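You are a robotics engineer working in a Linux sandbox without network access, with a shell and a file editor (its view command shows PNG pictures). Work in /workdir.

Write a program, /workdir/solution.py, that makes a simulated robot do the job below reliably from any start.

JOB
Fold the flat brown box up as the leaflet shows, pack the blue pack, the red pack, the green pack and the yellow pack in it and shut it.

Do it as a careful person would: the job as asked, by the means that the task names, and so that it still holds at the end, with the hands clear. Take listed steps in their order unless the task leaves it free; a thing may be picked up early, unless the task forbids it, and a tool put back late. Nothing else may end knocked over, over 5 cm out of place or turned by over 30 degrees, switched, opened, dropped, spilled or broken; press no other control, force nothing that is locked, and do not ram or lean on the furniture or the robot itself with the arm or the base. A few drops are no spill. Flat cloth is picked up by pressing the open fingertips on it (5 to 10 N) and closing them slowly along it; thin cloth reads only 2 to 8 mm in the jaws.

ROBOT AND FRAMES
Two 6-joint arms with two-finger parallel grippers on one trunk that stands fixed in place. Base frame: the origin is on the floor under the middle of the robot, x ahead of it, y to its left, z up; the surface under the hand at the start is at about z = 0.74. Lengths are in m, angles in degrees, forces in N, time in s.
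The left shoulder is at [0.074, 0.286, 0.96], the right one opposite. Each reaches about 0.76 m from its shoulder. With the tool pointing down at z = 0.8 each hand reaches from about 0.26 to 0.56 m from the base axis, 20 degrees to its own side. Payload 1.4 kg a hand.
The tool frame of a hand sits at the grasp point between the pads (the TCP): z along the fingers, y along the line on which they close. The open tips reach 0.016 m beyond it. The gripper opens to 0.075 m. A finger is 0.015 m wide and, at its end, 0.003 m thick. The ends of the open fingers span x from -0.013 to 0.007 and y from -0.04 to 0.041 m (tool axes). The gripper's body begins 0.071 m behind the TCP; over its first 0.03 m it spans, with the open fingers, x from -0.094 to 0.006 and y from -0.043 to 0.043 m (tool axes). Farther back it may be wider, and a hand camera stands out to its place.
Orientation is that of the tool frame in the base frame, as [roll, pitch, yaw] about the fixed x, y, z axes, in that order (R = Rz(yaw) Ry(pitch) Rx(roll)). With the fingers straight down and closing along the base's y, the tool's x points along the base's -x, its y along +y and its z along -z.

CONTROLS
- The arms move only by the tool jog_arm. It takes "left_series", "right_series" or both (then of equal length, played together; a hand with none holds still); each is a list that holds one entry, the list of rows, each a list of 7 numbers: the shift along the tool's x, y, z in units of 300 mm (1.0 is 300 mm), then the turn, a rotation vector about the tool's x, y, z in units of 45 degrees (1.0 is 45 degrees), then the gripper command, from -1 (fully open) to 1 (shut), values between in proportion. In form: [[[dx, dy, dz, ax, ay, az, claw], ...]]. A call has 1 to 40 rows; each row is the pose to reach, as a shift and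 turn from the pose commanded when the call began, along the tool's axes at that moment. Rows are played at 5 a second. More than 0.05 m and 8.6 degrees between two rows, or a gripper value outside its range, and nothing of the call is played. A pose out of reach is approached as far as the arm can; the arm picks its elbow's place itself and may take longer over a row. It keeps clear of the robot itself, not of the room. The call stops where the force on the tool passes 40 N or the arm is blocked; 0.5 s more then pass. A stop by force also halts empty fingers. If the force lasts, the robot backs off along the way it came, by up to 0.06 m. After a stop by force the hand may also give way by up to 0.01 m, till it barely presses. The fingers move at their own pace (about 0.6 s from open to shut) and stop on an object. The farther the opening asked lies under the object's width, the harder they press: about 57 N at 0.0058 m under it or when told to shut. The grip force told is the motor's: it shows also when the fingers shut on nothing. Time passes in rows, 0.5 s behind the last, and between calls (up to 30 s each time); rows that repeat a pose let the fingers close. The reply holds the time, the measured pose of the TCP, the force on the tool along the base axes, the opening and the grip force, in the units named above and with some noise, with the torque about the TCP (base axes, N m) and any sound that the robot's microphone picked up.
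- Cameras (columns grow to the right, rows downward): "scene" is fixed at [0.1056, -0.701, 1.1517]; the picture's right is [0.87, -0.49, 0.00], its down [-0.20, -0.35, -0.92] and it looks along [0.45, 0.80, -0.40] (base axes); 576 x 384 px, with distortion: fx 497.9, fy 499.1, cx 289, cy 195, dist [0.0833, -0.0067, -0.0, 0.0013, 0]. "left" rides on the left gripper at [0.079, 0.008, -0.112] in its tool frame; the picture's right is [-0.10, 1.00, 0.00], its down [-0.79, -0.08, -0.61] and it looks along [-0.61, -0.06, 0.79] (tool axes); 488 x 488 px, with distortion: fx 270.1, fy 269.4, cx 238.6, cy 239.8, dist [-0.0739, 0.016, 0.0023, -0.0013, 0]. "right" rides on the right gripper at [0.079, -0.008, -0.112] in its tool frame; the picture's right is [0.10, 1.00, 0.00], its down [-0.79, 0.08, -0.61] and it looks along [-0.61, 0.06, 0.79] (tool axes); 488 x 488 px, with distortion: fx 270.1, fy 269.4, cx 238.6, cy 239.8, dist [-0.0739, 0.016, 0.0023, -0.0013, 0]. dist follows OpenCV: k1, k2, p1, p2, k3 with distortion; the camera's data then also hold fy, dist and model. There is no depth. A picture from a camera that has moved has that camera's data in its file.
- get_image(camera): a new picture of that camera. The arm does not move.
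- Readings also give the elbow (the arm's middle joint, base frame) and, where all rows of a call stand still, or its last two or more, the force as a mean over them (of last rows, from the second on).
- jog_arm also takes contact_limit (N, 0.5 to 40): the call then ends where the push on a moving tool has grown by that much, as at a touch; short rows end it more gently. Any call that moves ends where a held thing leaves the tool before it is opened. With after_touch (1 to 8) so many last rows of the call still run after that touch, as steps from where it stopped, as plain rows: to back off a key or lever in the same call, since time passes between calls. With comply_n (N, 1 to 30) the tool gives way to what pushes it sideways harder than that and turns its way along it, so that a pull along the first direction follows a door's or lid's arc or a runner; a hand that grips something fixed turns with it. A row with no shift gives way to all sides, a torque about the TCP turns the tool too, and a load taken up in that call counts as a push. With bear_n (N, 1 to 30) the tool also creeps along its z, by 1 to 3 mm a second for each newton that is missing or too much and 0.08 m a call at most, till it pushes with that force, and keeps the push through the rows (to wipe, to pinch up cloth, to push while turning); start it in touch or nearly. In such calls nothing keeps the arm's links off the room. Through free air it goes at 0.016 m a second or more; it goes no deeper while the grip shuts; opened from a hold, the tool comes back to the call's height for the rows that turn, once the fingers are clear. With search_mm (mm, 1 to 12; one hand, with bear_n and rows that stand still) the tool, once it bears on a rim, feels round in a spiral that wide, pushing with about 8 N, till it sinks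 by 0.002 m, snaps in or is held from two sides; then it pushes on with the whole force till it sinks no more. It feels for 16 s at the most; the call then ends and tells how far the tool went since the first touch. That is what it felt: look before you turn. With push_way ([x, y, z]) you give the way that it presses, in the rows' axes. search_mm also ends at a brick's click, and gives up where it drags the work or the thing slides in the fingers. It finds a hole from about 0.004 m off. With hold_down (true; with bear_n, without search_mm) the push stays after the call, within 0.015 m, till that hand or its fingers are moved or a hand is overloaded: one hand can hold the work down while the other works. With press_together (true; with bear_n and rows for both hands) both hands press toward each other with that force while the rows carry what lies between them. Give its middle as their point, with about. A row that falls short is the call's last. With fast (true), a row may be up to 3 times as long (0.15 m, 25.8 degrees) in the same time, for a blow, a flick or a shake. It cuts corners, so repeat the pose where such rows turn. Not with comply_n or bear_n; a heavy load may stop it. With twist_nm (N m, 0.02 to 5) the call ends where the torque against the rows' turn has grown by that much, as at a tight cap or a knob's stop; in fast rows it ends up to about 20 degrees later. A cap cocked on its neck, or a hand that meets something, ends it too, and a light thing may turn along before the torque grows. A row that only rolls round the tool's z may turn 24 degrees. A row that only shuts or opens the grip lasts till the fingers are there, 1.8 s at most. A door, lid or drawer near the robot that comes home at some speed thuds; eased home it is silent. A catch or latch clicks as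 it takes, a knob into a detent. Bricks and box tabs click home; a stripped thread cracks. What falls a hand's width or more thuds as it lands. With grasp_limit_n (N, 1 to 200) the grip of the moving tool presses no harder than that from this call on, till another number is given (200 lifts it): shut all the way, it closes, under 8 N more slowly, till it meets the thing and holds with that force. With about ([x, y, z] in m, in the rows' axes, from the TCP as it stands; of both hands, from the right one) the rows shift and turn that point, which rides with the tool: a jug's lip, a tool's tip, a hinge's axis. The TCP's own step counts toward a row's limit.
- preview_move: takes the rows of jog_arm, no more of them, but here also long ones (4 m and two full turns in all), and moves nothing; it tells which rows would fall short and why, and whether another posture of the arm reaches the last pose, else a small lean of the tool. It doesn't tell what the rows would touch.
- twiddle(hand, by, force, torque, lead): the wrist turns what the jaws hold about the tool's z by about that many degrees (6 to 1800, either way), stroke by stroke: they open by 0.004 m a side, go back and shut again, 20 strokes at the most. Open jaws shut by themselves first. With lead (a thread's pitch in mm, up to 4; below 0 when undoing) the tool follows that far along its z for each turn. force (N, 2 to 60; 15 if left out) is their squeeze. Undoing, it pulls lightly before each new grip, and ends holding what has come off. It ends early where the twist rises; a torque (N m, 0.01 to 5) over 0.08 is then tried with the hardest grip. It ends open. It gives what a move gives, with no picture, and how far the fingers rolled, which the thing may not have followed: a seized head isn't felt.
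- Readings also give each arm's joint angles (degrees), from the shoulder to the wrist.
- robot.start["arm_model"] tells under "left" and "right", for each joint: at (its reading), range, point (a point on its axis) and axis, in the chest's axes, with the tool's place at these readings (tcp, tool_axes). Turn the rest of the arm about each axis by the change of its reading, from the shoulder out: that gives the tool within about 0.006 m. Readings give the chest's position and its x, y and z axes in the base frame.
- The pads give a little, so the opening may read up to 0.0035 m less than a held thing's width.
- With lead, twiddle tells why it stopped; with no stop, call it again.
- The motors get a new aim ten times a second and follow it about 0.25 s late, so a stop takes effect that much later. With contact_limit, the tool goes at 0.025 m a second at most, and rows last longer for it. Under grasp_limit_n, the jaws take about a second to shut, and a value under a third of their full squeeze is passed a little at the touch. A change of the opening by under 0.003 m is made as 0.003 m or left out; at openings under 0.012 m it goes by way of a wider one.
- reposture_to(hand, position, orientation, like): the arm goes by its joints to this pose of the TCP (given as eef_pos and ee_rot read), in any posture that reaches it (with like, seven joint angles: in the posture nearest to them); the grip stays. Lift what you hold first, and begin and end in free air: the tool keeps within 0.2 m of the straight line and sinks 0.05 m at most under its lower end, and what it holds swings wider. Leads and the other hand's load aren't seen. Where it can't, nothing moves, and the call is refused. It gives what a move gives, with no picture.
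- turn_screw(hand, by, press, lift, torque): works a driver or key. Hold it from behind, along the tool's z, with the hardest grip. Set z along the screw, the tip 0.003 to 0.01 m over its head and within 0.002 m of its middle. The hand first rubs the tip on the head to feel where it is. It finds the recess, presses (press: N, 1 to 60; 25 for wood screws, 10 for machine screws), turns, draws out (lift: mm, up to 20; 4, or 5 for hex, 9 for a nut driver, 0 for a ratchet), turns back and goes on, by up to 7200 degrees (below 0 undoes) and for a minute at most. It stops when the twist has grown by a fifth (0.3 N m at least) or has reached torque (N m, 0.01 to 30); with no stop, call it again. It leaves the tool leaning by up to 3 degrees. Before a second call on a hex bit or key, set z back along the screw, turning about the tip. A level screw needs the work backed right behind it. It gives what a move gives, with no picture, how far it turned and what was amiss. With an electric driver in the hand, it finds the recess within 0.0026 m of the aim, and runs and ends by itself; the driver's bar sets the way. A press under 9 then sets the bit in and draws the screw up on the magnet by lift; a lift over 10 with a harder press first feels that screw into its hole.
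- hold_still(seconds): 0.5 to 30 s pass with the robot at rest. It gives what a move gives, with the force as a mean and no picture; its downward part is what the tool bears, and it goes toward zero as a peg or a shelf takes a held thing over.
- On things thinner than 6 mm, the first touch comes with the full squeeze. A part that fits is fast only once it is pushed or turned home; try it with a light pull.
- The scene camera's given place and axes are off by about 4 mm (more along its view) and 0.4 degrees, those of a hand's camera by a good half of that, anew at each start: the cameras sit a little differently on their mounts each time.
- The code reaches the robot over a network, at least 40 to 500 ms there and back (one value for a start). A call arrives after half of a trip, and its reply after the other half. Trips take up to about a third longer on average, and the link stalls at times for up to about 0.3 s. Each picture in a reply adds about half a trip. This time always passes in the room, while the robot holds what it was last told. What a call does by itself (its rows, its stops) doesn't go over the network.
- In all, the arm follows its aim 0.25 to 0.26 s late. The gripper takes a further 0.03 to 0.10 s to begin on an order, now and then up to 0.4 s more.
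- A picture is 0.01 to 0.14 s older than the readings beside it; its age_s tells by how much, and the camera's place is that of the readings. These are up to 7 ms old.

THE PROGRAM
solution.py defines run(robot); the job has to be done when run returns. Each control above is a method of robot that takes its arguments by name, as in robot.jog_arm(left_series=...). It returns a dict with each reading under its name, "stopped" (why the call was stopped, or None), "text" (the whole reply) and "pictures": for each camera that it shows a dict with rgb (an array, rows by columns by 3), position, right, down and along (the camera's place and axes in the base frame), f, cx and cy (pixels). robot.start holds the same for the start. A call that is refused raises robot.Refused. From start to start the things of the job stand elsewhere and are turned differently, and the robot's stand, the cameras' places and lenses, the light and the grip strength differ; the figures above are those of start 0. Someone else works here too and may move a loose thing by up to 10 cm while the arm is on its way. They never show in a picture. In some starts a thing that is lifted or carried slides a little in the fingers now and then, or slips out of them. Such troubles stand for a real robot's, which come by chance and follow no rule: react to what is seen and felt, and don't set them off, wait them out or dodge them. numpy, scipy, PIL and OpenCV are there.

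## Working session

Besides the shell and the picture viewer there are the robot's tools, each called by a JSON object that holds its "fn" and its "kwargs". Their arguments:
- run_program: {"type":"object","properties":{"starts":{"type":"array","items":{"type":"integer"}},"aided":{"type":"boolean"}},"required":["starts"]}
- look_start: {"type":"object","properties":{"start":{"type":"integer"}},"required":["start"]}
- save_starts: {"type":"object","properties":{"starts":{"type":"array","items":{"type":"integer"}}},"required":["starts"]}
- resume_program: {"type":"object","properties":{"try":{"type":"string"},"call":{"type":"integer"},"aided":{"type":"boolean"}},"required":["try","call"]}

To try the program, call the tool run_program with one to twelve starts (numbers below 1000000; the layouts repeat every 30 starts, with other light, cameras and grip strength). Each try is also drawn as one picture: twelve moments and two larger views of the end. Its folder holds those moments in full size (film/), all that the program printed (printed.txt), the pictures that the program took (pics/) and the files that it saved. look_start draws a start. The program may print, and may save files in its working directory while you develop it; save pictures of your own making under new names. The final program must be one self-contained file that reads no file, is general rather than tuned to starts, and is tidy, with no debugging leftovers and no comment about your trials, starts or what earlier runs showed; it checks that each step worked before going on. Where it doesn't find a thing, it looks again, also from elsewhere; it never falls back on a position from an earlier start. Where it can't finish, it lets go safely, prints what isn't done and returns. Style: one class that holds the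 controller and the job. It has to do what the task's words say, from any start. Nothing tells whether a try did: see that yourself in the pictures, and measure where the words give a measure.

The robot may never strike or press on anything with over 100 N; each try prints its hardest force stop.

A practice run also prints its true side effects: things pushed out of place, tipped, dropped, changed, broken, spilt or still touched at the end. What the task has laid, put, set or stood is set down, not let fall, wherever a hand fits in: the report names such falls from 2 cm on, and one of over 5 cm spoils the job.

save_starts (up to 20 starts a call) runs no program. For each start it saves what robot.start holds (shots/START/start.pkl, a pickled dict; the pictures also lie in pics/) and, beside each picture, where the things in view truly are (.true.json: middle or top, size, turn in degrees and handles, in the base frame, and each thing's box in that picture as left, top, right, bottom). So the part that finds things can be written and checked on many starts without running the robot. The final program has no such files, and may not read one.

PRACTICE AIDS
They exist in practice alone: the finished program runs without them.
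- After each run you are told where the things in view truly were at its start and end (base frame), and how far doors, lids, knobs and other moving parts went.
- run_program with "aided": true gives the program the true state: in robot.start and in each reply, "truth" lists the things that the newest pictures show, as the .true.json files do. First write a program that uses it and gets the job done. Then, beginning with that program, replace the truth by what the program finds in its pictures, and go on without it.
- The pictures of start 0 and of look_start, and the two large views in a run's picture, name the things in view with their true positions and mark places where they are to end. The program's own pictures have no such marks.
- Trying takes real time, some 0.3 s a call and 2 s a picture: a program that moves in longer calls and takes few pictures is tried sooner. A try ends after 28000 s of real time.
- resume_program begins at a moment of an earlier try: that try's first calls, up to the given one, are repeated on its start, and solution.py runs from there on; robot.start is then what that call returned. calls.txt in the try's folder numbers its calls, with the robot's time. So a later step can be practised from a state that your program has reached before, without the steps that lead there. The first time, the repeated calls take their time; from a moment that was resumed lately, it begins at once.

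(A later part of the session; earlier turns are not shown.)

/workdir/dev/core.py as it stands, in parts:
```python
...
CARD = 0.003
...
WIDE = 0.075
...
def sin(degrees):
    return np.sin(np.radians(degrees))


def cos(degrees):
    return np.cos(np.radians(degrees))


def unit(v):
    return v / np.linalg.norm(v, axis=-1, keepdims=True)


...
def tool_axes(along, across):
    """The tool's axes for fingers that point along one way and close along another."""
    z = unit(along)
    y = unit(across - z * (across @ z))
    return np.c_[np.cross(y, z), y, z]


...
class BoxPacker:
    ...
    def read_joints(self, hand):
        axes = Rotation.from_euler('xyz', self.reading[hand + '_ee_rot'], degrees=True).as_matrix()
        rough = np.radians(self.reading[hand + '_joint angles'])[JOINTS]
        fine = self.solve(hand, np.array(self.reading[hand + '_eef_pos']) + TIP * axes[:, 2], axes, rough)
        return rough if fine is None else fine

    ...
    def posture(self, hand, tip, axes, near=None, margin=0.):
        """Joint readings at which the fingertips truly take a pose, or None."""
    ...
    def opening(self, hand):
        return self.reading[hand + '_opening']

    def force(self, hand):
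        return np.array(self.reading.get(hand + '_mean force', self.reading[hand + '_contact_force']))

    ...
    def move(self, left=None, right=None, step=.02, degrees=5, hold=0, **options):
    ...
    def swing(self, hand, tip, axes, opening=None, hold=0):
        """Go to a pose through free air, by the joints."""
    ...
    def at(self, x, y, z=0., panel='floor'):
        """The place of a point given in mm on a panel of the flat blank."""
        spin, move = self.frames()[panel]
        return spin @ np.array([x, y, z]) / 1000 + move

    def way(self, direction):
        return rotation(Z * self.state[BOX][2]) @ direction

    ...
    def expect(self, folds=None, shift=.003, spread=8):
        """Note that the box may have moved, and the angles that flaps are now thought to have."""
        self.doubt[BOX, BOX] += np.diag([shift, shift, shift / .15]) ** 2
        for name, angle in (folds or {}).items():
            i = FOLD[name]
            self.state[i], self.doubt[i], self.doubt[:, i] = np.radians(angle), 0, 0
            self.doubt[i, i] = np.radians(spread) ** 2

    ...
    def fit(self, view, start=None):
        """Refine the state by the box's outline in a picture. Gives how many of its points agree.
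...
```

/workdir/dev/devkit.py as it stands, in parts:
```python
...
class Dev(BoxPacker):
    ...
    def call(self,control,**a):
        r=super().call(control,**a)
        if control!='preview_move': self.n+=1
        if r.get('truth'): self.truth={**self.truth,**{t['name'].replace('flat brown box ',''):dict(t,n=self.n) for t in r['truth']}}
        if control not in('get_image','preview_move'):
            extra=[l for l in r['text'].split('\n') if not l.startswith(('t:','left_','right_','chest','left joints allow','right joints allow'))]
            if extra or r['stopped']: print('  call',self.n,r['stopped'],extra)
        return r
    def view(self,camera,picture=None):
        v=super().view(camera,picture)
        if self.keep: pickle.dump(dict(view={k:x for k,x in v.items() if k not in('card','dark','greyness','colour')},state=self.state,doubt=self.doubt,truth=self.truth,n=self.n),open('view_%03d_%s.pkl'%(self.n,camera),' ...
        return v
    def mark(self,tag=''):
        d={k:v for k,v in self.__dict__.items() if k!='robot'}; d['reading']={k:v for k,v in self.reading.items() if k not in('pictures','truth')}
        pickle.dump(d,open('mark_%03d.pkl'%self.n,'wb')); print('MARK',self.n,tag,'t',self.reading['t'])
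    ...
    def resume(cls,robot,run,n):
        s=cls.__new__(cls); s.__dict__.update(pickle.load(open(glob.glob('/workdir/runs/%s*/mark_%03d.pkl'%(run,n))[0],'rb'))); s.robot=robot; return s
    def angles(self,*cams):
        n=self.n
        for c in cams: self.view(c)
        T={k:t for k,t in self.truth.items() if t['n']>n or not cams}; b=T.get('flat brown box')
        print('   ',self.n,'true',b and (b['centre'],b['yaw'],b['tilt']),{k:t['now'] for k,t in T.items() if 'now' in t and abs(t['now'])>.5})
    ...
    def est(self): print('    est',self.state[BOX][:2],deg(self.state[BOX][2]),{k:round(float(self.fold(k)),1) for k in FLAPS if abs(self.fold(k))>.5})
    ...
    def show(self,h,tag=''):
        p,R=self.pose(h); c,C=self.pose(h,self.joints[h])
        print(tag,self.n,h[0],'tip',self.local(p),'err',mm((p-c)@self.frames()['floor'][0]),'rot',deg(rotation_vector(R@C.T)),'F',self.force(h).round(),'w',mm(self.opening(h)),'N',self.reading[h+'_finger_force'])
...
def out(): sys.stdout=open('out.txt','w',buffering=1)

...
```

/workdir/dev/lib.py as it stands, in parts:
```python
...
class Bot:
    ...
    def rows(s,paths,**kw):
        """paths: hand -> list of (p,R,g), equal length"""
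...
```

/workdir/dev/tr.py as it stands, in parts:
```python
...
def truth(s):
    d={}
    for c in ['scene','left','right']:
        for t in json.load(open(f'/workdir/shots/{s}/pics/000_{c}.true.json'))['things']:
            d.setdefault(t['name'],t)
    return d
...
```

{"fn": "resume_program", "kwargs": {"try": "028_start14", "call": 18, "aided": true}}

```text
start 14: the program ran to its end; ended at 93 s after 55 calls; force stops 0; side effects: none; picture: runs/029_start14/film.png
truly, at the start (base frame, m): flat brown box middle [0.405, 0.094, 0.741], turned -2.0 degrees; blue pack middle [0.277, -0.298, 0.755], turned -61.0 degrees; flat brown box inside top [0.405, 0.095, 0.743], turned -2.0 degrees; red pack middle [0.456, -0.223, 0.754], turned 81.0 degrees; green pack middle [0.317, -0.181, 0.75], turned 179.0 degrees; yellow pack middle [0.385, -0.183, 0.749], turned 22.0 degrees; flat brown box left side middle [0.285, 0.097, 0.741], turned to 0.0 degrees (shut 90.0, open 0.0); flat brown box left front ear middle [0.282, -0.002, 0.741], turned to -0.0 degrees (shut 90.0, open 0.0); flat brown box left back ear middle [0.289, 0.194, 0.741], turned to 0.0 degrees (shut 90.0, open 0.0); flat brown box front wall middle [0.402, -0.003, 0.741], turned to -0.0 degrees (shut 90.0, open 0.0); flat brown box wall top middle [0.401, -0.029, 0.741], turned to -0.0 degrees (shut 90.0, open 0.0); flat brown box inner wall middle [0.4, -0.054, 0.741], turned to 0.0 degrees (shut 90.0, open 0.0); flat brown box back wall middle [0.408, 0.19, 0.741], turned to -0.0 degrees (shut 90.0, open 0.0); flat brown box left lid wing middle [0.302, 0.288, 0.741], turned to 0.0 degrees (shut 90.0, open 0.0); flat brown box right side middle [0.524, 0.09,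 0.741], turned to 0.0 degrees (shut 90.0, open 0.0); flat brown box right front ear middle [0.52, -0.009, 0.741], turned to -0.0 degrees (shut 90.0, open 0.0)
truly, at the end (base frame, m): flat brown box middle [0.403, 0.094, 0.742], turned -1.0 degrees; blue pack middle [0.277, -0.298, 0.755], turned -61.0 degrees; flat brown box inside top [0.403, 0.095, 0.743], turned -1.0 degrees; red pack middle [0.456, -0.223, 0.754], turned 81.0 degrees; green pack middle [0.317, -0.181, 0.75], turned 179.0 degrees; yellow pack middle [0.385, -0.183, 0.749], turned 22.0 degrees; flat brown box left side middle [0.287, 0.096, 0.753], turned to 31.8 degrees (shut 90.0, open 0.0); flat brown box left front ear middle [0.285, -0.003, 0.753], turned to 0.0 degrees (shut 90.0, open 0.0); flat brown box left back ear middle [0.29, 0.193, 0.753], turned to 0.0 degrees (shut 90.0, open 0.0); flat brown box front wall middle [0.4, -0.003, 0.742], turned to 0.0 degrees (shut 90.0, open 0.0); flat brown box wall top middle [0.4, -0.029, 0.742], turned to -0.0 degrees (shut 90.0, open 0.0); flat brown box back wall middle [0.405, 0.19, 0.742], turned to 0.0 degrees (shut 90.0, open 0.0); flat brown box inner wall middle [0.399, -0.054, 0.742], turned to -0.0 degrees (shut 90.0, open 0.0); flat brown box left lid wing middle [0.298, 0.287, 0.742], turned to 0.0 degrees (shut 90.0, open 0.0); flat brown box right side middle [0.522, 0.091, 0.742], turned to 0.0 degrees (shut 90.0, open 0.0); flat brown box lid middle [0.407, 0.282, 0.742], turned to -0.0 degrees (shut 90.0, open 0.0)
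truly, parts that move: flat brown box left side turns from 90 (shut) to 0 (open) degrees: 0 at the start, 0 to 64 on the way, 31.8 at the end; flat brown box left front ear turns from 90 (shut) to 0 (open) degrees: -0 at the start, -0 to -0 on the way, 0 at the end; flat brown box left back ear turns from 90 (shut) to 0 (open) degrees: 0 at the start, 0 to 0 on the way, 0 at the end; flat brown box front wall turns from 90 (shut) to 0 (open) degrees: -0 at the start, -0 to 0.1 on the way, 0 at the end; flat brown box wall top turns from 90 (shut) to 0 (open) degrees: -0 at the start, -0 to -0 on the way, -0 at the end; flat brown box inner wall turns from 90 (shut) to 0 (open) degrees: 0 at the start, 0 to 0 on the way, -0 at the end; flat brown box back wall turns from 90 (shut) to 0 (open) degrees: -0 at the start, -0 to 0.1 on the way, 0 at the end; flat brown box left lid wing turns from 90 (shut) to 0 (open) degrees: 0 at the start, 0 to 0 on the way, 0 at the end
```

```bash
/workdir/o
```

```text
above 20 l tip [-114.6   -7.2    4.8] err [-2.9  2.8 -0.2] rot [ 0.4  0.1 -0. ] F [ 0. -1.  4.] w 75.0 N 0.1
down 21 l tip [-120.6   -4.1   -1.7] err [-8.8  5.9 -2.8] rot [ 0.6  1.8 -0.1] F [-1. -1. 34.] w 74.9 N 0.0
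bite 67.0 22 l tip [-116.1   -5.4   -1.4] err [-8.3  4.6 -2.7] rot [ 1.5  1.6 -0.1] F [-2.  0. 30.] w 65.4 N 14.5
    23 true ([0.403, 0.094, 0.741], -2.0, 0) {}
    25 l tip [-114.7   -6.1    3.7] err [-7.8  3.9 -2.1] rot [ 1.4  1.6 -0.4] F [-2. -1. 30.] w 64.8 N 14.9
      t 5 w 64.8 exp 66.9 angle 12.2 exp 7
    27 l tip [-112.9   -7.3    7.1] err [-6.7  2.7 -1.5] rot [ 1.4  1.4 -0.5] F [-3.  0. 30.] w 64.0 N 14.3
      t 10 w 64.0 exp 66.5 angle 19.6 exp 15
    29 l tip [-110.4   -8.3   11.2] err [-5.2  1.7 -0.1] rot [ 0.9  1.3 -0.6] F [-2.  0. 30.] w 63.1 N 13.5
      t 15 w 63.1 exp 65.9 angle 27.3 exp 22
    31 l tip [-108.5   -8.8   13.6] err [-4.5  1.2 -0.2] rot [ 0.8  1.  -0.6] F [-2.  1. 31.] w 61.9 N 14.7
      t 20 w 61.9 exp 65.0 angle 34.5 exp 30
    33 l tip [-106.2   -9.3   15.2] err [-3.9  0.7 -0.9] rot [ 0.4  0.7 -0.6] F [-1.  0. 31.] w 60.6 N 12.3
      t 25 w 60.6 exp 63.9 angle 41.3 exp 37
    35 l tip [-108.1   -9.2   14.8] err [-7.6  0.8 -3.4] rot [ 0.5  2.1 -0.1] F [-1.  0. 29.] w 47.7 N 0.0
      t 30 w 47.7 exp 62.6 angle 19.4 exp 44
top 35 l tip [-108.1   -9.2   14.8] err [-7.6  0.8 -3.4] rot [ 0.5  2.1 -0.1] F [-1.  0. 29.] w 47.7 N 0.0
    37 true ([0.406, 0.094, 0.742], -2.0, 0) {'left side': 19.4}
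MARK 37 pinch 0 t 52.5
above 38 l tip [-111.4   -6.7    5.4] err [-2.2  3.3  0.3] rot [0.4 0.4 0.2] F [0. 0. 1.] w 75.0 N 0.0
down 39 l tip [-116.8   -3.8   -1.5] err [-7.6  6.2 -2.5] rot [1.  1.5 0.3] F [ 2.  1. 33.] w 74.5 N 0.1
bite 67.0 40 l tip [-113.7   -5.2   -1.4] err [-8.5  4.8 -2.6] rot [1.5 1.6 0.2] F [-3. -0. 30.] w 63.8 N 13.5
    41 true ([0.404, 0.094, 0.741], -2.0, 0) {'left side': 19.3}
    43 l tip [-113.    -4.9    3.8] err [-9.5  5.1 -2. ] rot [ 1.6  2.3 -0. ] F [-1. -1. 30.] w 61.7 N 15.0
      t 5 w 61.7 exp 66.1 angle 33.3 exp 27
    45 l tip [-110.1   -6.5    6.2] err [-7.9  3.5 -2.2] rot [1.  2.1 0. ] F [-1.  1. 30.] w 60.2 N 14.1
      t 10 w 60.2 exp 64.9 angle 41.3 exp 35
    47 l tip [-107.1   -7.6    9.8] err [-6.2  2.4 -1. ] rot [0.7 2.  0. ] F [-0. -0. 30.] w 58.3 N 12.8
      t 15 w 58.3 exp 63.3 angle 49.6 exp 43
    49 l tip [-106.3   -8.7   12.5] err [-7.2  1.3 -0.4] rot [ 0.7  2.3 -0. ] F [-0. -0. 29.] w 53.0 N 10.3
      t 20 w 53.0 exp 61.5 angle 56.6 exp 51
    51 l tip [-107.4   -8.8   13.3] err [-11.6   1.2  -0.9] rot [ 0.5  2.4 -0. ] F [-1.  1. 31.] w 47.7 N 9.7
      t 25 w 47.7 exp 59.4 angle 60.6 exp 59
top 51 l tip [-107.4   -8.8   13.3] err [-11.6   1.2  -0.9] rot [ 0.5  2.4 -0. ] F [-1.  1. 31.] w 47.7 N 9.7
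    53 true ([0.406, 0.094, 0.742], -1.0, 0) {'left side': 27.5}
MARK 53 pinch 1 t 68.7
above 54 l tip [-109.9   -7.4    4.7] err [-3.2  2.5 -0.3] rot [ 0.7  0.6 -0.1] F [0. 0. 5.] w 75.0 N 0.2
down 55 l tip [-116.    -4.4   -1.6] err [-9.3  5.6 -2.7] rot [ 1.2  1.8 -0. ] F [ 3.  2. 33.] w 74.7 N 0.1
bite 67.0 56 l tip [-111.5   -5.3   -1.2] err [-8.8  4.7 -2.5] rot [1.9 1.6 0. ] F [-3. -0. 30.] w 62.3 N 14.6
    57 true ([0.404, 0.094, 0.741], -1.0, 0) {'left side': 27.5}
    59 l tip [-109.6   -5.8    3.6] err [-9.3  4.2 -2.1] rot [ 1.6  2.  -0.2] F [-1.  0. 31.] w 59.7 N 13.8
      t 5 w 59.7 exp 65.6 angle 41.9 exp 36
    61 l tip [-106.8   -8.     7.1] err [-8.2  2.  -1.1] rot [ 0.9  2.1 -0.1] F [-0.  0. 31.] w 55.9 N 11.5
      t 10 w 55.9 exp 63.7 angle 51.3 exp 45
    63 l tip [-103.8   -8.9    9.3] err [-7.6  1.1 -0.9] rot [ 0.9  2.1 -0.1] F [-1.  1. 30.] w 49.0 N 6.6
      t 15 w 49.0 exp 61.5 angle 64.0 exp 53
top 63 l tip [-103.8   -8.9    9.3] err [-7.6  1.1 -0.9] rot [ 0.9  2.1 -0.1] F [-1.  1. 30.] w 49.0 N 6.6
    65 true ([0.405, 0.094, 0.742], -1.0, 0) {'left side': 31.3}
MARK 65 pinch 2 t 82.1
above 66 l tip [-107.8   -4.5    4.6] err [-2.6  5.5 -0.4] rot [0.6 0.5 0.1] F [-2.  0.  3.] w 75.0 N 0.1
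down 67 l tip [-114.2   -1.3   -1.3] err [-8.9  8.6 -2.4] rot [1.5 1.5 0.1] F [ 3.  1. 34.] w 74.5 N 0.1
bite 67.0 68 l tip [-110.6   -2.7   -1.1] err [-9.3  7.3 -2.4] rot [2.2 1.6 0. ] F [-2.  1. 31.] w 63.5 N 13.0
    69 true ([0.403, 0.094, 0.741], -1.0, 0) {'left side': 31.3}
    71 l tip [-104.6   -3.6    2.5] err [-5.2  6.4 -3.3] rot [1.8 1.6 0.3] F [-2.  1. 30.] w 51.7 N 4.0
      t 5 w 51.7 exp 65.3 angle 60.7 exp 40
top 71 l tip [-104.6   -3.6    2.5] err [-5.2  6.4 -3.3] rot [1.8 1.6 0.3] F [-2.  1. 30.] w 51.7 N 4.0
    73 true ([0.403, 0.094, 0.742], -1.0, 0) {'left side': 31.8}
MARK 73 pinch 3 t 92.5
```

```bash
cd /workdir; cat > solution.py <<'E'
import sys; sys.path.insert(0,'/workdir/dev')
from devkit import *
def run(robot):
    out(); b=Dev.resume(robot,'028',18)
    h='left'; name='left side'; L=.0448; u=b.way(-X); k=-1; O=b.at(-96.5,-10)
    def W(a,t,w,lift,opening,press,at=1,pull=0):
        c=cos(t)*u+sin(t)*Z; inner=O-a*u+Z*(CARD+lift); F=-press*Z-pull*u
        return (inner+c*w/2,tool_axes(sin(t)*u-cos(t)*Z,k*c),opening,np.r_[F,np.cross(-c*w/2*at,F)])
    if b.posture(h,*W(.02,0,.07,0,0,0)[:2],margin=.2) is None: k=1
    b.swing(h,*W(.02,-3,.075,.06,0,0)[:2],WIDE)
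    def down(a): return [W(a,-3,WIDE,z,WIDE,0) for z in (.008,.006,.004,.002,0)]+[W(a,-3,WIDE,0,WIDE,30,0)]
    def see():
        b.expect({name:b.truth[name]['now']+5},spread=10); print('fit',b.fit(b.view(h)),b.fit(b.view('scene'))); b.angles(); b.est()
    for i in range(4):
        a=.024; w=lambda t: .066-t*.0002
        b.move(left=down(a)+[W(a,-3,w(0),0,0,30,.5)]*5+[W(a,t,w(t),0,0,30,1,min(4,t/3)) for t in (4,8,12,16,20,24)],hold=10,grasp_limit_n=16)
        b.show(h,'top'); b.angles(h); top=b.truth[name]['now']; W0=b.opening(h)
        b.move(left=[W(a,20,.05,0,.05,25),W(a,10,.065,0,.065,20),W(a,0,WIDE,0,WIDE,10),W(a,0,WIDE,0,WIDE,0),W(a,0,WIDE,.05,WIDE,0)],grasp_limit_n=200,hold=1); b.view(h); see(); b.mark('pinch %d'%i); O=b.at(-96.5,-10); u=b.way(-X)
        if top>100: break
    a=.051
    b.move(left=[W(a,0,WIDE,.05,WIDE,0)]+down(a)+[W(a,25,WIDE,0,WIDE,30)]); b.angles(h)
    b.move(left=[W(a,25,w,0,w,30,1,3) for w in np.arange(.07,.021,-.006)],hold=2,grasp_limit_n=22); b.show(h,'closed'); b.angles(h)
    b.move(left=[W(a,5,.022,0,.022,30,-.5)],hold=2); b.show(h,'flat'); b.angles(h); b.mark('flat')
    b.call('hold_still',seconds=5); b.angles(h)
    b.move(left=[W(a,20,.022,0,.022,25)]+[W(a,20,w,0,w,20) for w in (.035,.05,.065)]+[W(a,0,WIDE,0,WIDE,10),W(a,0,WIDE,0,WIDE,0),W(a,0,WIDE,.06,WIDE,0)],grasp_limit_n=200,hold=1); b.view(h); see(); b.mark('done')
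    for t in (10,30): b.call('hold_still',seconds=t); b.angles(h)
E
```

```text
(no output)
```

{"fn": "resume_program", "kwargs": {"try": "028_start14", "call": 18, "aided": true}}

```text
start 14: the program ran to its end; ended at 132 s after 35 calls; force stops 0; side effects: none; picture: runs/030_start14/film.png
truly, at the start (base frame, m): flat brown box middle [0.405, 0.094, 0.741], turned -2.0 degrees; blue pack middle [0.277, -0.298, 0.755], turned -61.0 degrees; flat brown box inside top [0.405, 0.095, 0.743], turned -2.0 degrees; red pack middle [0.456, -0.223, 0.754], turned 81.0 degrees; green pack middle [0.317, -0.181, 0.75], turned 179.0 degrees; yellow pack middle [0.385, -0.183, 0.749], turned 22.0 degrees; flat brown box left side middle [0.285, 0.097, 0.741], turned to 0.0 degrees (shut 90.0, open 0.0); flat brown box left front ear middle [0.282, -0.002, 0.741], turned to -0.0 degrees (shut 90.0, open 0.0); flat brown box left back ear middle [0.289, 0.194, 0.741], turned to 0.0 degrees (shut 90.0, open 0.0); flat brown box front wall middle [0.402, -0.003, 0.741], turned to -0.0 degrees (shut 90.0, open 0.0); flat brown box wall top middle [0.401, -0.029, 0.741], turned to -0.0 degrees (shut 90.0, open 0.0); flat brown box inner wall middle [0.4, -0.054, 0.741], turned to 0.0 degrees (shut 90.0, open 0.0); flat brown box back wall middle [0.408, 0.19, 0.741], turned to -0.0 degrees (shut 90.0, open 0.0); flat brown box left lid wing middle [0.302, 0.288, 0.741], turned to 0.0 degrees (shut 90.0, open 0.0); flat brown box right side middle [0.524, 0.09, 0.741], turned to 0.0 degrees (shut 90.0, open 0.0); flat brown box right front ear middle [0.52, -0.009, 0.741], turned to -0.0 degrees (shut 90.0, open 0.0)
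truly, at the end (base frame, m): flat brown box middle [0.41, 0.094, 0.742], turned -1.0 degrees; blue pack middle [0.277, -0.298, 0.755], turned -61.0 degrees; flat brown box inside top [0.41, 0.096, 0.743], turned -1.0 degrees; red pack middle [0.456, -0.223, 0.754], turned 81.0 degrees; green pack middle [0.317, -0.181, 0.75], turned 179.0 degrees; yellow pack middle [0.385, -0.183, 0.749], turned 22.0 degrees; flat brown box left side middle [0.309, 0.096, 0.764], turned to 80.0 degrees (shut 90.0, open 0.0); flat brown box left front ear middle [0.304, -0.003, 0.763], turned to -6.6 degrees (shut 90.0, open 0.0); flat brown box left back ear middle [0.308, 0.192, 0.763], turned to -6.7 degrees (shut 90.0, open 0.0); flat brown box front wall middle [0.408, -0.003, 0.742], turned to 0.0 degrees (shut 90.0, open 0.0); flat brown box back wall middle [0.412, 0.191, 0.742], turned to -0.0 degrees (shut 90.0, open 0.0); flat brown box wall top middle [0.407, -0.029, 0.742], turned to -0.0 degrees (shut 90.0, open 0.0); flat brown box inner wall middle [0.407, -0.054, 0.742], turned to -0.0 degrees (shut 90.0, open 0.0); flat brown box left lid wing middle [0.305, 0.287, 0.742], turned to 0.0 degrees (shut 90.0, open 0.0); flat brown box right side middle [0.529, 0.092, 0.742], turned to 0.0 degrees (shut 90.0, open 0.0); flat brown box lid middle [0.414, 0.282, 0.742], turned to 0.0 degrees (shut 90.0, open 0.0)
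truly, parts that move: flat brown box left side turns from 90 (shut) to 0 (open) degrees: 0 at the start, 0 to 145.6 on the way, 80 at the end; flat brown box left front ear turns from 90 (shut) to 0 (open) degrees: -0 at the start, -19 to -0 on the way, -6.6 at the end; flat brown box left back ear turns from 90 (shut) to 0 (open) degrees: 0 at the start, -19 to 0 on the way, -6.7 at the end; flat brown box front wall turns from 90 (shut) to 0 (open) degrees: -0 at the start, -0 to -0 on the way, 0 at the end; flat brown box wall top turns from 90 (shut) to 0 (open) degrees: -0 at the start, -0 to -0 on the way, -0 at the end; flat brown box inner wall turns from 90 (shut) to 0 (open) degrees: 0 at the start, 0 to 0 on the way, -0 at the end; flat brown box back wall turns from 90 (shut) to 0 (open) degrees: -0 at the start, -0 to 0.1 on the way, -0 at the end; flat brown box left lid wing turns from 90 (shut) to 0 (open) degrees: 0 at the start, 0 to 0 on the way, 0 at the end
```

```bash
/workdir/o
```

```text
top 20 l tip [-109.3   -8.    14.1] err [-8.8  2.  -1.3] rot [ 0.6  2.8 -0. ] F [-6.  1. 29.] w 53.0 N 10.9
    21 true ([0.404, 0.094, 0.741], -2.0, 0) {'left side': 38.3}
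fit 0.7162162162162162 0.9723502304147466
    25 true ([0.406, 0.094, 0.742], -2.0, 0) {'left side': 17.3}
    est [0.404 0.094] -1.6 {'left side': 14.1}
MARK 25 pinch 0 t 44.9
top 26 l tip [-109.7  -10.2   12.3] err [-9.3 -0.2 -3.2] rot [0.3 3.  0.1] F [-5.  1. 30.] w 45.4 N 10.6
    27 true ([0.404, 0.094, 0.741], -2.0, 0) {'left side': 54.2}
fit 0.9090909090909091 0.9593908629441624
    31 true ([0.407, 0.094, 0.742], -1.0, 0) {'left side': 27.6}
    est [0.4042 0.0953] -1.3 {'left side': 25.8}
MARK 31 pinch 1 t 57.1
top 32 l tip [-87.4  -9.4   4.8] err [ 13.    0.6 -10.7] rot [-0.6 -1.9 -0.8] F [-3.  1. 28.] w 14.4 N 8.1
    33 true ([0.405, 0.094, 0.741], -2.0, 0) {'left side': 118.6}
fit 0.9824561403508771 0.946524064171123
    37 true ([0.407, 0.094, 0.742], -1.0, 0) {'left side': 58.4}
    est [0.4045 0.0948] -1.2 {'left side': 59.5}
MARK 37 pinch 2 t 69.3
    39 true ([0.407, 0.094, 0.741], -1.0, 0) {'left side': 76.2}
closed 40 l tip [-63.9  -8.3   7.3] err [-8.4  1.7 -0.3] rot [0.5 2.3 0. ] F [-4. -0. 30.] w 23.2 N 7.2
    41 true ([0.407, 0.094, 0.741], -1.0, 0) {'left side': 145.6, 'left front ear': -19.0, 'left back ear': -19.0}
flat 42 l tip [-77.6  -6.2   5.4] err [-21.2   3.8   1.5] rot [-0.2  4.3  0.5] F [ 1. -1. 29.] w 22.8 N 6.9
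    43 true ([0.407, 0.094, 0.741], -1.0, 0) {'left side': 139.4, 'left front ear': -12.0, 'left back ear': -12.3}
MARK 43 flat t 80.0
    45 true ([0.407, 0.094, 0.741], -1.0, 0) {'left side': 139.4, 'left front ear': -10.8, 'left back ear': -11.1}
fit 0.6923076923076923 0.9742268041237113
    49 true ([0.41, 0.094, 0.742], -1.0, 0) {'left side': 80.0, 'left front ear': -6.6, 'left back ear': -6.7}
    est [0.4068 0.0958] -0.9 {'left side': 77.1}
MARK 49 done t 90.2
    51 true ([0.41, 0.094, 0.742], -1.0, 0) {'left side': 80.0, 'left front ear': -6.6, 'left back ear': -6.7}
    53 true ([0.41, 0.094, 0.742], -1.0, 0) {'left side': 80.0, 'left front ear': -6.6, 'left back ear': -6.7}
```

```bash
cd /workdir; cat > solution.py <<'E'
import sys; sys.path.insert(0,'/workdir/dev')
from devkit import *
def run(robot):
    out(); b=Dev.resume(robot,'028',18)
    h='left'; name='right lid wing'; L=.0368; u=b.way(X); k=-1; O=b.at(92,200)
    def W(a,t,w,lift,opening,press,at=1,pull=0):
        c=cos(t)*u+sin(t)*Z; inner=O-a*u+Z*(CARD+lift); F=-press*Z-pull*u
        return (inner+c*w/2,tool_axes(sin(t)*u-cos(t)*Z,k*c),opening,np.r_[F,np.cross(-c*w/2*at,F)])
    if b.posture(h,*W(.02,0,.07,0,0,0)[:2],margin=.2) is None: k=1
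    b.swing(h,*W(.02,10,.075,.05,0,0)[:2],WIDE)
    def down(a): return [W(a,-3,WIDE,z,WIDE,0) for z in (.008,.006,.004,.002,0)]+[W(a,-3,WIDE,0,WIDE,30,0)]
    def see():
        b.expect({name:b.truth[name]['now']+5},spread=10); print('fit',b.fit(b.view(h)),b.fit(b.view('scene'))); b.angles(); b.est()
    for i in range(4):
        a=.03; w=lambda t: .066-t*.0002
        b.move(left=down(a)+[W(a,-3,w(0),0,0,30,.5,2)]*5+[W(a,t,w(t),0,0,30,1,min(7,3+t/2)) for t in (4,8,12,16,20,22)],hold=10,grasp_limit_n=16)
        b.show(h,'top'); b.angles(h); top=b.truth[name]['now']; W0=b.opening(h)
        b.move(left=[W(a,20,.05,0,.05,25),W(a,10,.065,0,.065,20),W(a,0,WIDE,0,WIDE,10),W(a,0,WIDE,0,WIDE,0),W(a,0,WIDE,.045,WIDE,0)],grasp_limit_n=200,hold=1); b.view(h); see(); b.mark('pinch %d'%i); O=b.at(92,200); u=b.way(X)
        if top>100: break
    a=.045
    b.move(left=[W(a,0,WIDE,.045,WIDE,0)]+down(a)+[W(a,28,WIDE,0,WIDE,30,1,5)]); b.angles(h)
    b.move(left=[W(a,28,w,0,w,30,1,7) for w in np.linspace(.07,.018,9)],hold=2,grasp_limit_n=22); b.show(h,'closed'); b.angles(h)
    for t in (20,12,5):
        b.move(left=[W(a,t,.018,0,.018,30,.3,6)],hold=2); b.show(h,'flat'); b.angles(h)
    b.mark('flat')
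    b.call('hold_still',seconds=5); b.angles(h)
    b.move(left=[W(a,20,.022,0,.022,25)]+[W(a,20,w,0,w,20) for w in (.035,.05,.065)]+[W(a,0,WIDE,0,WIDE,10),W(a,0,WIDE,0,WIDE,0),W(a,0,WIDE,.05,WIDE,0)],grasp_limit_n=200,hold=1); b.view(h); see(); b.mark('done')
E
```

```text
(no output)
```

{"fn": "resume_program", "kwargs": {"try": "028_start14", "call": 18, "aided": true}}

```text
start 14: the program crashed; ended at 54 s after 10 calls; force stops 1, the hardest at 40 N; side effects: kit box lid is still touched; picture: runs/031_start14/film.png
truly, at the start (base frame, m): flat brown box middle [0.405, 0.094, 0.741], turned -2.0 degrees; blue pack middle [0.277, -0.298, 0.755], turned -61.0 degrees; flat brown box inside top [0.405, 0.095, 0.743], turned -2.0 degrees; red pack middle [0.456, -0.223, 0.754], turned 81.0 degrees; green pack middle [0.317, -0.181, 0.75], turned 179.0 degrees; yellow pack middle [0.385, -0.183, 0.749], turned 22.0 degrees; flat brown box left side middle [0.285, 0.097, 0.741], turned to 0.0 degrees (shut 90.0, open 0.0); flat brown box left front ear middle [0.282, -0.002, 0.741], turned to -0.0 degrees (shut 90.0, open 0.0); flat brown box left back ear middle [0.289, 0.194, 0.741], turned to 0.0 degrees (shut 90.0, open 0.0); flat brown box front wall middle [0.402, -0.003, 0.741], turned to -0.0 degrees (shut 90.0, open 0.0); flat brown box wall top middle [0.401, -0.029, 0.741], turned to -0.0 degrees (shut 90.0, open 0.0); flat brown box inner wall middle [0.4, -0.054, 0.741], turned to 0.0 degrees (shut 90.0, open 0.0); flat brown box back wall middle [0.408, 0.19, 0.741], turned to -0.0 degrees (shut 90.0, open 0.0); flat brown box left lid wing middle [0.302, 0.288, 0.741], turned to 0.0 degrees (shut 90.0, open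 0.0); flat brown box right side middle [0.524, 0.09, 0.741], turned to 0.0 degrees (shut 90.0, open 0.0); flat brown box right front ear middle [0.52, -0.009, 0.741], turned to -0.0 degrees (shut 90.0, open 0.0)
truly, at the end (base frame, m): flat brown box middle [0.393, 0.093, 0.742], turned 0.0 degrees; blue pack middle [0.277, -0.298, 0.755], turned -61.0 degrees; flat brown box inside top [0.393, 0.095, 0.743], turned 0.0 degrees; red pack middle [0.456, -0.223, 0.754], turned 81.0 degrees; green pack middle [0.317, -0.181, 0.75], turned 179.0 degrees; yellow pack middle [0.385, -0.183, 0.749], turned 22.0 degrees; flat brown box right lid wing middle [0.502, 0.284, 0.747], turned to 19.7 degrees (shut 90.0, open 0.0); flat brown box lid middle [0.394, 0.281, 0.741], turned to 0.1 degrees (shut 90.0, open 0.0); flat brown box right back ear middle [0.512, 0.189, 0.742], turned to 0.0 degrees (shut 90.0, open 0.0); flat brown box lid flap middle [0.394, 0.368, 0.742], turned to 0.3 degrees (shut 90.0, open 0.0); flat brown box back wall middle [0.393, 0.19, 0.742], turned to -0.1 degrees (shut 90.0, open 0.0); flat brown box right side middle [0.512, 0.092, 0.742], turned to 0.0 degrees (shut 90.0, open 0.0); flat brown box left lid wing middle [0.285, 0.285, 0.742], turned to 0.1 degrees (shut 90.0, open 0.0); flat brown box left back ear middle [0.274, 0.19, 0.742], turned to 0.0 degrees (shut 90.0, open 0.0); flat brown box left side middle [0.273, 0.094, 0.742], turned to 0.0 degrees (shut 90.0, open 0.0); flat brown box right front ear middle [0.511, -0.007, 0.742], turned to 0.0 degrees (shut 90.0, open 0.0)
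truly, parts that move: flat brown box left side turns from 90 (shut) to 0 (open) degrees: 0 at the start, 0 to 0 on the way, 0 at the end; flat brown box left front ear turns from 90 (shut) to 0 (open) degrees: -0 at the start, -0 to -0 on the way, -0 at the end; flat brown box left back ear turns from 90 (shut) to 0 (open) degrees: 0 at the start, 0 to 0 on the way, 0 at the end; flat brown box front wall turns from 90 (shut) to 0 (open) degrees: -0 at the start, -0 to -0 on the way, 0 at the end; flat brown box wall top turns from 90 (shut) to 0 (open) degrees: -0 at the start, -0 to -0 on the way, -0 at the end; flat brown box inner wall turns from 90 (shut) to 0 (open) degrees: 0 at the start, 0 to 0 on the way, 0 at the end; flat brown box back wall turns from 90 (shut) to 0 (open) degrees: -0 at the start, -0.1 to -0 on the way, -0.1 at the end; flat brown box left lid wing turns from 90 (shut) to 0 (open) degrees: 0 at the start, 0 to 0.1 on the way, 0.1 at the end
Traceback (most recent call last):
  File "solution.py", line 18, in run
    b.move(left=[W(a,20,.05,0,.05,25),W(a,10,.065,0,.065,20),W(a,0,WIDE,0,WIDE,10),W(a,0,WIDE,0,WIDE,0),W(a,0,WIDE,.045,WIDE,0)],grasp_limit_n=200,hold=1); b.view(h); see(); b.mark('pinch %d'%i); O=b.at(92,200); u=b.way(X)
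    ~~~~~~^^^^^^^^^^^^^^^^^^^^^^^^^^^^^^^^^^^^^^^^^^^^^^^^^^^^^^^^^^^^^^^^^^^^^^^^^^^^^^^^^^^^^^^^^^^^^^^^^^^^^^^^^^^^^^^^^^^^^^^^^^^^^^^^^^^^^^^^^^^^^^^^
  File "/workdir/dev/core.py", line 249, in move
    return self.play({hand: self.plan(hand, way, counts) for hand, way in ways.items()}, hold, **options)
           ~~~~~~~~~^^^^^^^^^^^^^^^^^^^^^^^^^^^^^^^^^^^^^^^^^^^^^^^^^^^^^^^^^^^^^^^^^^^^^^^^^^^^^^^^^^^^^
  File "/workdir/dev/core.py", line 289, in play
    raise Trouble('a move was cut short: %s' % (reply['stopped'] or 'out of reach'))
core.Trouble: a move was cut short: stopped in row 4 (left hand): the force on the tool passed its limit at 40 N (the readings are from after the stop); the commanded pose is now the measured one
```

```bash
/workdir/o
```

```text
top 20 l tip [ 45.1 201.9  -6.5] err [-45.5   1.9 -21. ] rot [ 1.1  9.  -0.8] F [ 6.  1. 26.] w 0.0 N 40.1
    21 true ([0.4, 0.094, 0.742], -1.0, 0) {'right lid wing': 5.1}
fit 0.9032258064516129 0.9929824561403509
    25 true ([0.398, 0.094, 0.742], -1.0, 0) {'right lid wing': 5.1}
    est [0.4006 0.0916] -1.4 {'right lid wing': 3.9}
MARK 25 pinch 0 t 44.7
top 26 l tip [ 74.3 202.2   3.4] err [-16.3   2.2 -11.1] rot [0.7 3.5 0.6] F [ 8. -0. 27.] w 57.6 N 13.5
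    27 true ([0.395, 0.094, 0.742], -1.0, 0) {'right lid wing': 42.7}
  call 28 stopped in row 4 (left hand): the force on the tool passed its limit at 40 N (the readings are from after the stop); the commanded pose is now the measured one ['stops so far: 1, the hardest at 40 N', 'stopped in row 4 (left hand): the force on the tool passed its limit at 40 N (the readings are from after the stop); the commanded pose is now the measured one']
Traceback (most recent call last):
  File "solution.py", line 18, in run
    b.move(left=[W(a,20,.05,0,.05,25),W(a,10,.065,0,.065,20),W(a,0,WIDE,0,WIDE,10),W(a,0,WIDE,0,WIDE,0),W(a,0,WIDE,.045,WIDE,0)],grasp_limit_n=200,hold=1); b.view(h); see(); b.mark('pinch %d'%i); O=b.at(92,200); u=b.way(X)
    ~~~~~~^^^^^^^^^^^^^^^^^^^^^^^^^^^^^^^^^^^^^^^^^^^^^^^^^^^^^^^^^^^^^^^^^^^^^^^^^^^^^^^^^^^^^^^^^^^^^^^^^^^^^^^^^^^^^^^^^^^^^^^^^^^^^^^^^^^^^^^^^^^^^^^^
  File "/workdir/dev/core.py", line 249, in move
    return self.play({hand: self.plan(hand, way, counts) for hand, way in ways.items()}, hold, **options)
           ~~~~~~~~~^^^^^^^^^^^^^^^^^^^^^^^^^^^^^^^^^^^^^^^^^^^^^^^^^^^^^^^^^^^^^^^^^^^^^^^^^^^^^^^^^^^^^
  File "/workdir/dev/core.py", line 289, in play
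    raise Trouble('a move was cut short: %s' % (reply['stopped'] or 'out of reach'))
core.Trouble: a move was cut short: stopped in row 4 (left hand): the force on the tool passed its limit at 40 N (the readings are from after the stop); the commanded pose is now the measured one
```

```bash
cd /workdir; cat > solution.py <<'E'
import sys; sys.path.insert(0,'/workdir/dev')
from devkit import *
def run(robot):
    out(); b=Dev.resume(robot,'028',18); h='left'; D=[]
    for (x,y),al,cl in (((-100,-60),-Z,X),((100,200),-Z,X),((-90,220),-Z,Y),((70,-100),-Z+.35*unit(X-Y),X+Y),((60,230),-Z+.4*Y,X)):
        p=b.at(x,y,3); R=tool_axes(al,cl)
        if b.posture(h,p,R,margin=.3) is None: R=tool_axes(al,-cl)
        b.swing(h,p+.04*Z,R,0)
        b.move(left=[(p+z*Z,) for z in (.012,.01,.008,.006,.005)]); b.show(h,'above'); rows=[]
        for F in ((0,0,-3),(0,0,-10),(0,0,-20),(0,0,-28),(6,0,-28),(-6,0,-28),(0,6,-28),(0,-6,-28),(0,0,-28),(0,0,-10)):
            b.move(left=(p,R,0,np.array(F,float)),step=.002,hold=2); b.show(h,str(F)); q=b.read_joints(h); v=b.view(h)
            rows.append(dict(F=F,q=q,sent=b.sent[h],want=b.joints[h],read=b.force(h),n=b.n,lag=b.lag[h]))
        D.append(rows); b.move(left=[(p,R,0,np.zeros(3)),(p+.04*Z,)])
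    pickle.dump(D,open('press.pkl','wb'))
E
```

```text
(no output)
```

{"fn": "resume_program", "kwargs": {"try": "028_start14", "call": 18, "aided": true}}

```text
start 14: the program ran to its end; ended at 145 s after 115 calls; force stops 0; side effects: none; picture: runs/032_start14/film.png
truly, at the start (base frame, m): flat brown box middle [0.405, 0.094, 0.741], turned -2.0 degrees; blue pack middle [0.277, -0.298, 0.755], turned -61.0 degrees; flat brown box inside top [0.405, 0.095, 0.743], turned -2.0 degrees; red pack middle [0.456, -0.223, 0.754], turned 81.0 degrees; green pack middle [0.317, -0.181, 0.75], turned 179.0 degrees; yellow pack middle [0.385, -0.183, 0.749], turned 22.0 degrees; flat brown box left side middle [0.285, 0.097, 0.741], turned to 0.0 degrees (shut 90.0, open 0.0); flat brown box left front ear middle [0.282, -0.002, 0.741], turned to -0.0 degrees (shut 90.0, open 0.0); flat brown box left back ear middle [0.289, 0.194, 0.741], turned to 0.0 degrees (shut 90.0, open 0.0); flat brown box front wall middle [0.402, -0.003, 0.741], turned to -0.0 degrees (shut 90.0, open 0.0); flat brown box wall top middle [0.401, -0.029, 0.741], turned to -0.0 degrees (shut 90.0, open 0.0); flat brown box inner wall middle [0.4, -0.054, 0.741], turned to 0.0 degrees (shut 90.0, open 0.0); flat brown box back wall middle [0.408, 0.19, 0.741], turned to -0.0 degrees (shut 90.0, open 0.0); flat brown box left lid wing middle [0.302, 0.288, 0.741], turned to 0.0 degrees (shut 90.0, open 0.0); flat brown box right side middle [0.524, 0.09, 0.741], turned to 0.0 degrees (shut 90.0, open 0.0); flat brown box right front ear middle [0.52, -0.009, 0.741], turned to -0.0 degrees (shut 90.0, open 0.0)
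truly, at the end (base frame, m): flat brown box middle [0.405, 0.094, 0.742], turned -2.0 degrees; blue pack middle [0.277, -0.298, 0.755], turned -61.0 degrees; flat brown box inside top [0.405, 0.096, 0.743], turned -2.0 degrees; red pack middle [0.456, -0.223, 0.754], turned 81.0 degrees; green pack middle [0.317, -0.181, 0.75], turned 179.0 degrees; yellow pack middle [0.385, -0.183, 0.749], turned 22.0 degrees; flat brown box right lid wing middle [0.52, 0.281, 0.742], turned to 0.1 degrees (shut 90.0, open 0.0); flat brown box lid middle [0.411, 0.282, 0.741], turned to 0.0 degrees (shut 90.0, open 0.0); flat brown box lid flap middle [0.413, 0.369, 0.742], turned to 0.1 degrees (shut 90.0, open 0.0); flat brown box back wall middle [0.408, 0.191, 0.742], turned to -0.0 degrees (shut 90.0, open 0.0); flat brown box right back ear middle [0.527, 0.186, 0.742], turned to 0.0 degrees (shut 90.0, open 0.0); flat brown box left lid wing middle [0.302, 0.288, 0.742], turned to 0.0 degrees (shut 90.0, open 0.0); flat brown box left back ear middle [0.289, 0.194, 0.742], turned to 0.0 degrees (shut 90.0, open 0.0); flat brown box right side middle [0.524, 0.09, 0.742], turned to 0.0 degrees (shut 90.0, open 0.0); flat brown box left side middle [0.286, 0.098, 0.742], turned to 0.0 degrees (shut 90.0, open 0.0); flat brown box front wall middle [0.402, -0.003, 0.741], turned to -0.0 degrees (shut 90.0, open 0.0)
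truly, parts that move: flat brown box left side turns from 90 (shut) to 0 (open) degrees: 0 at the start, 0 to 0 on the way, 0 at the end; flat brown box left front ear turns from 90 (shut) to 0 (open) degrees: -0 at the start, -0 to -0 on the way, 0 at the end; flat brown box left back ear turns from 90 (shut) to 0 (open) degrees: 0 at the start, 0 to 0 on the way, 0 at the end; flat brown box front wall turns from 90 (shut) to 0 (open) degrees: -0 at the start, -0 to -0 on the way, -0 at the end; flat brown box wall top turns from 90 (shut) to 0 (open) degrees: -0 at the start, -0 to 0.2 on the way, 0.2 at the end; flat brown box inner wall turns from 90 (shut) to 0 (open) degrees: 0 at the start, 0 to 0 on the way, -0 at the end; flat brown box back wall turns from 90 (shut) to 0 (open) degrees: -0 at the start, -0 to -0 on the way, -0 at the end; flat brown box left lid wing turns from 90 (shut) to 0 (open) degrees: 0 at the start, 0 to 0.1 on the way, 0 at the end
```

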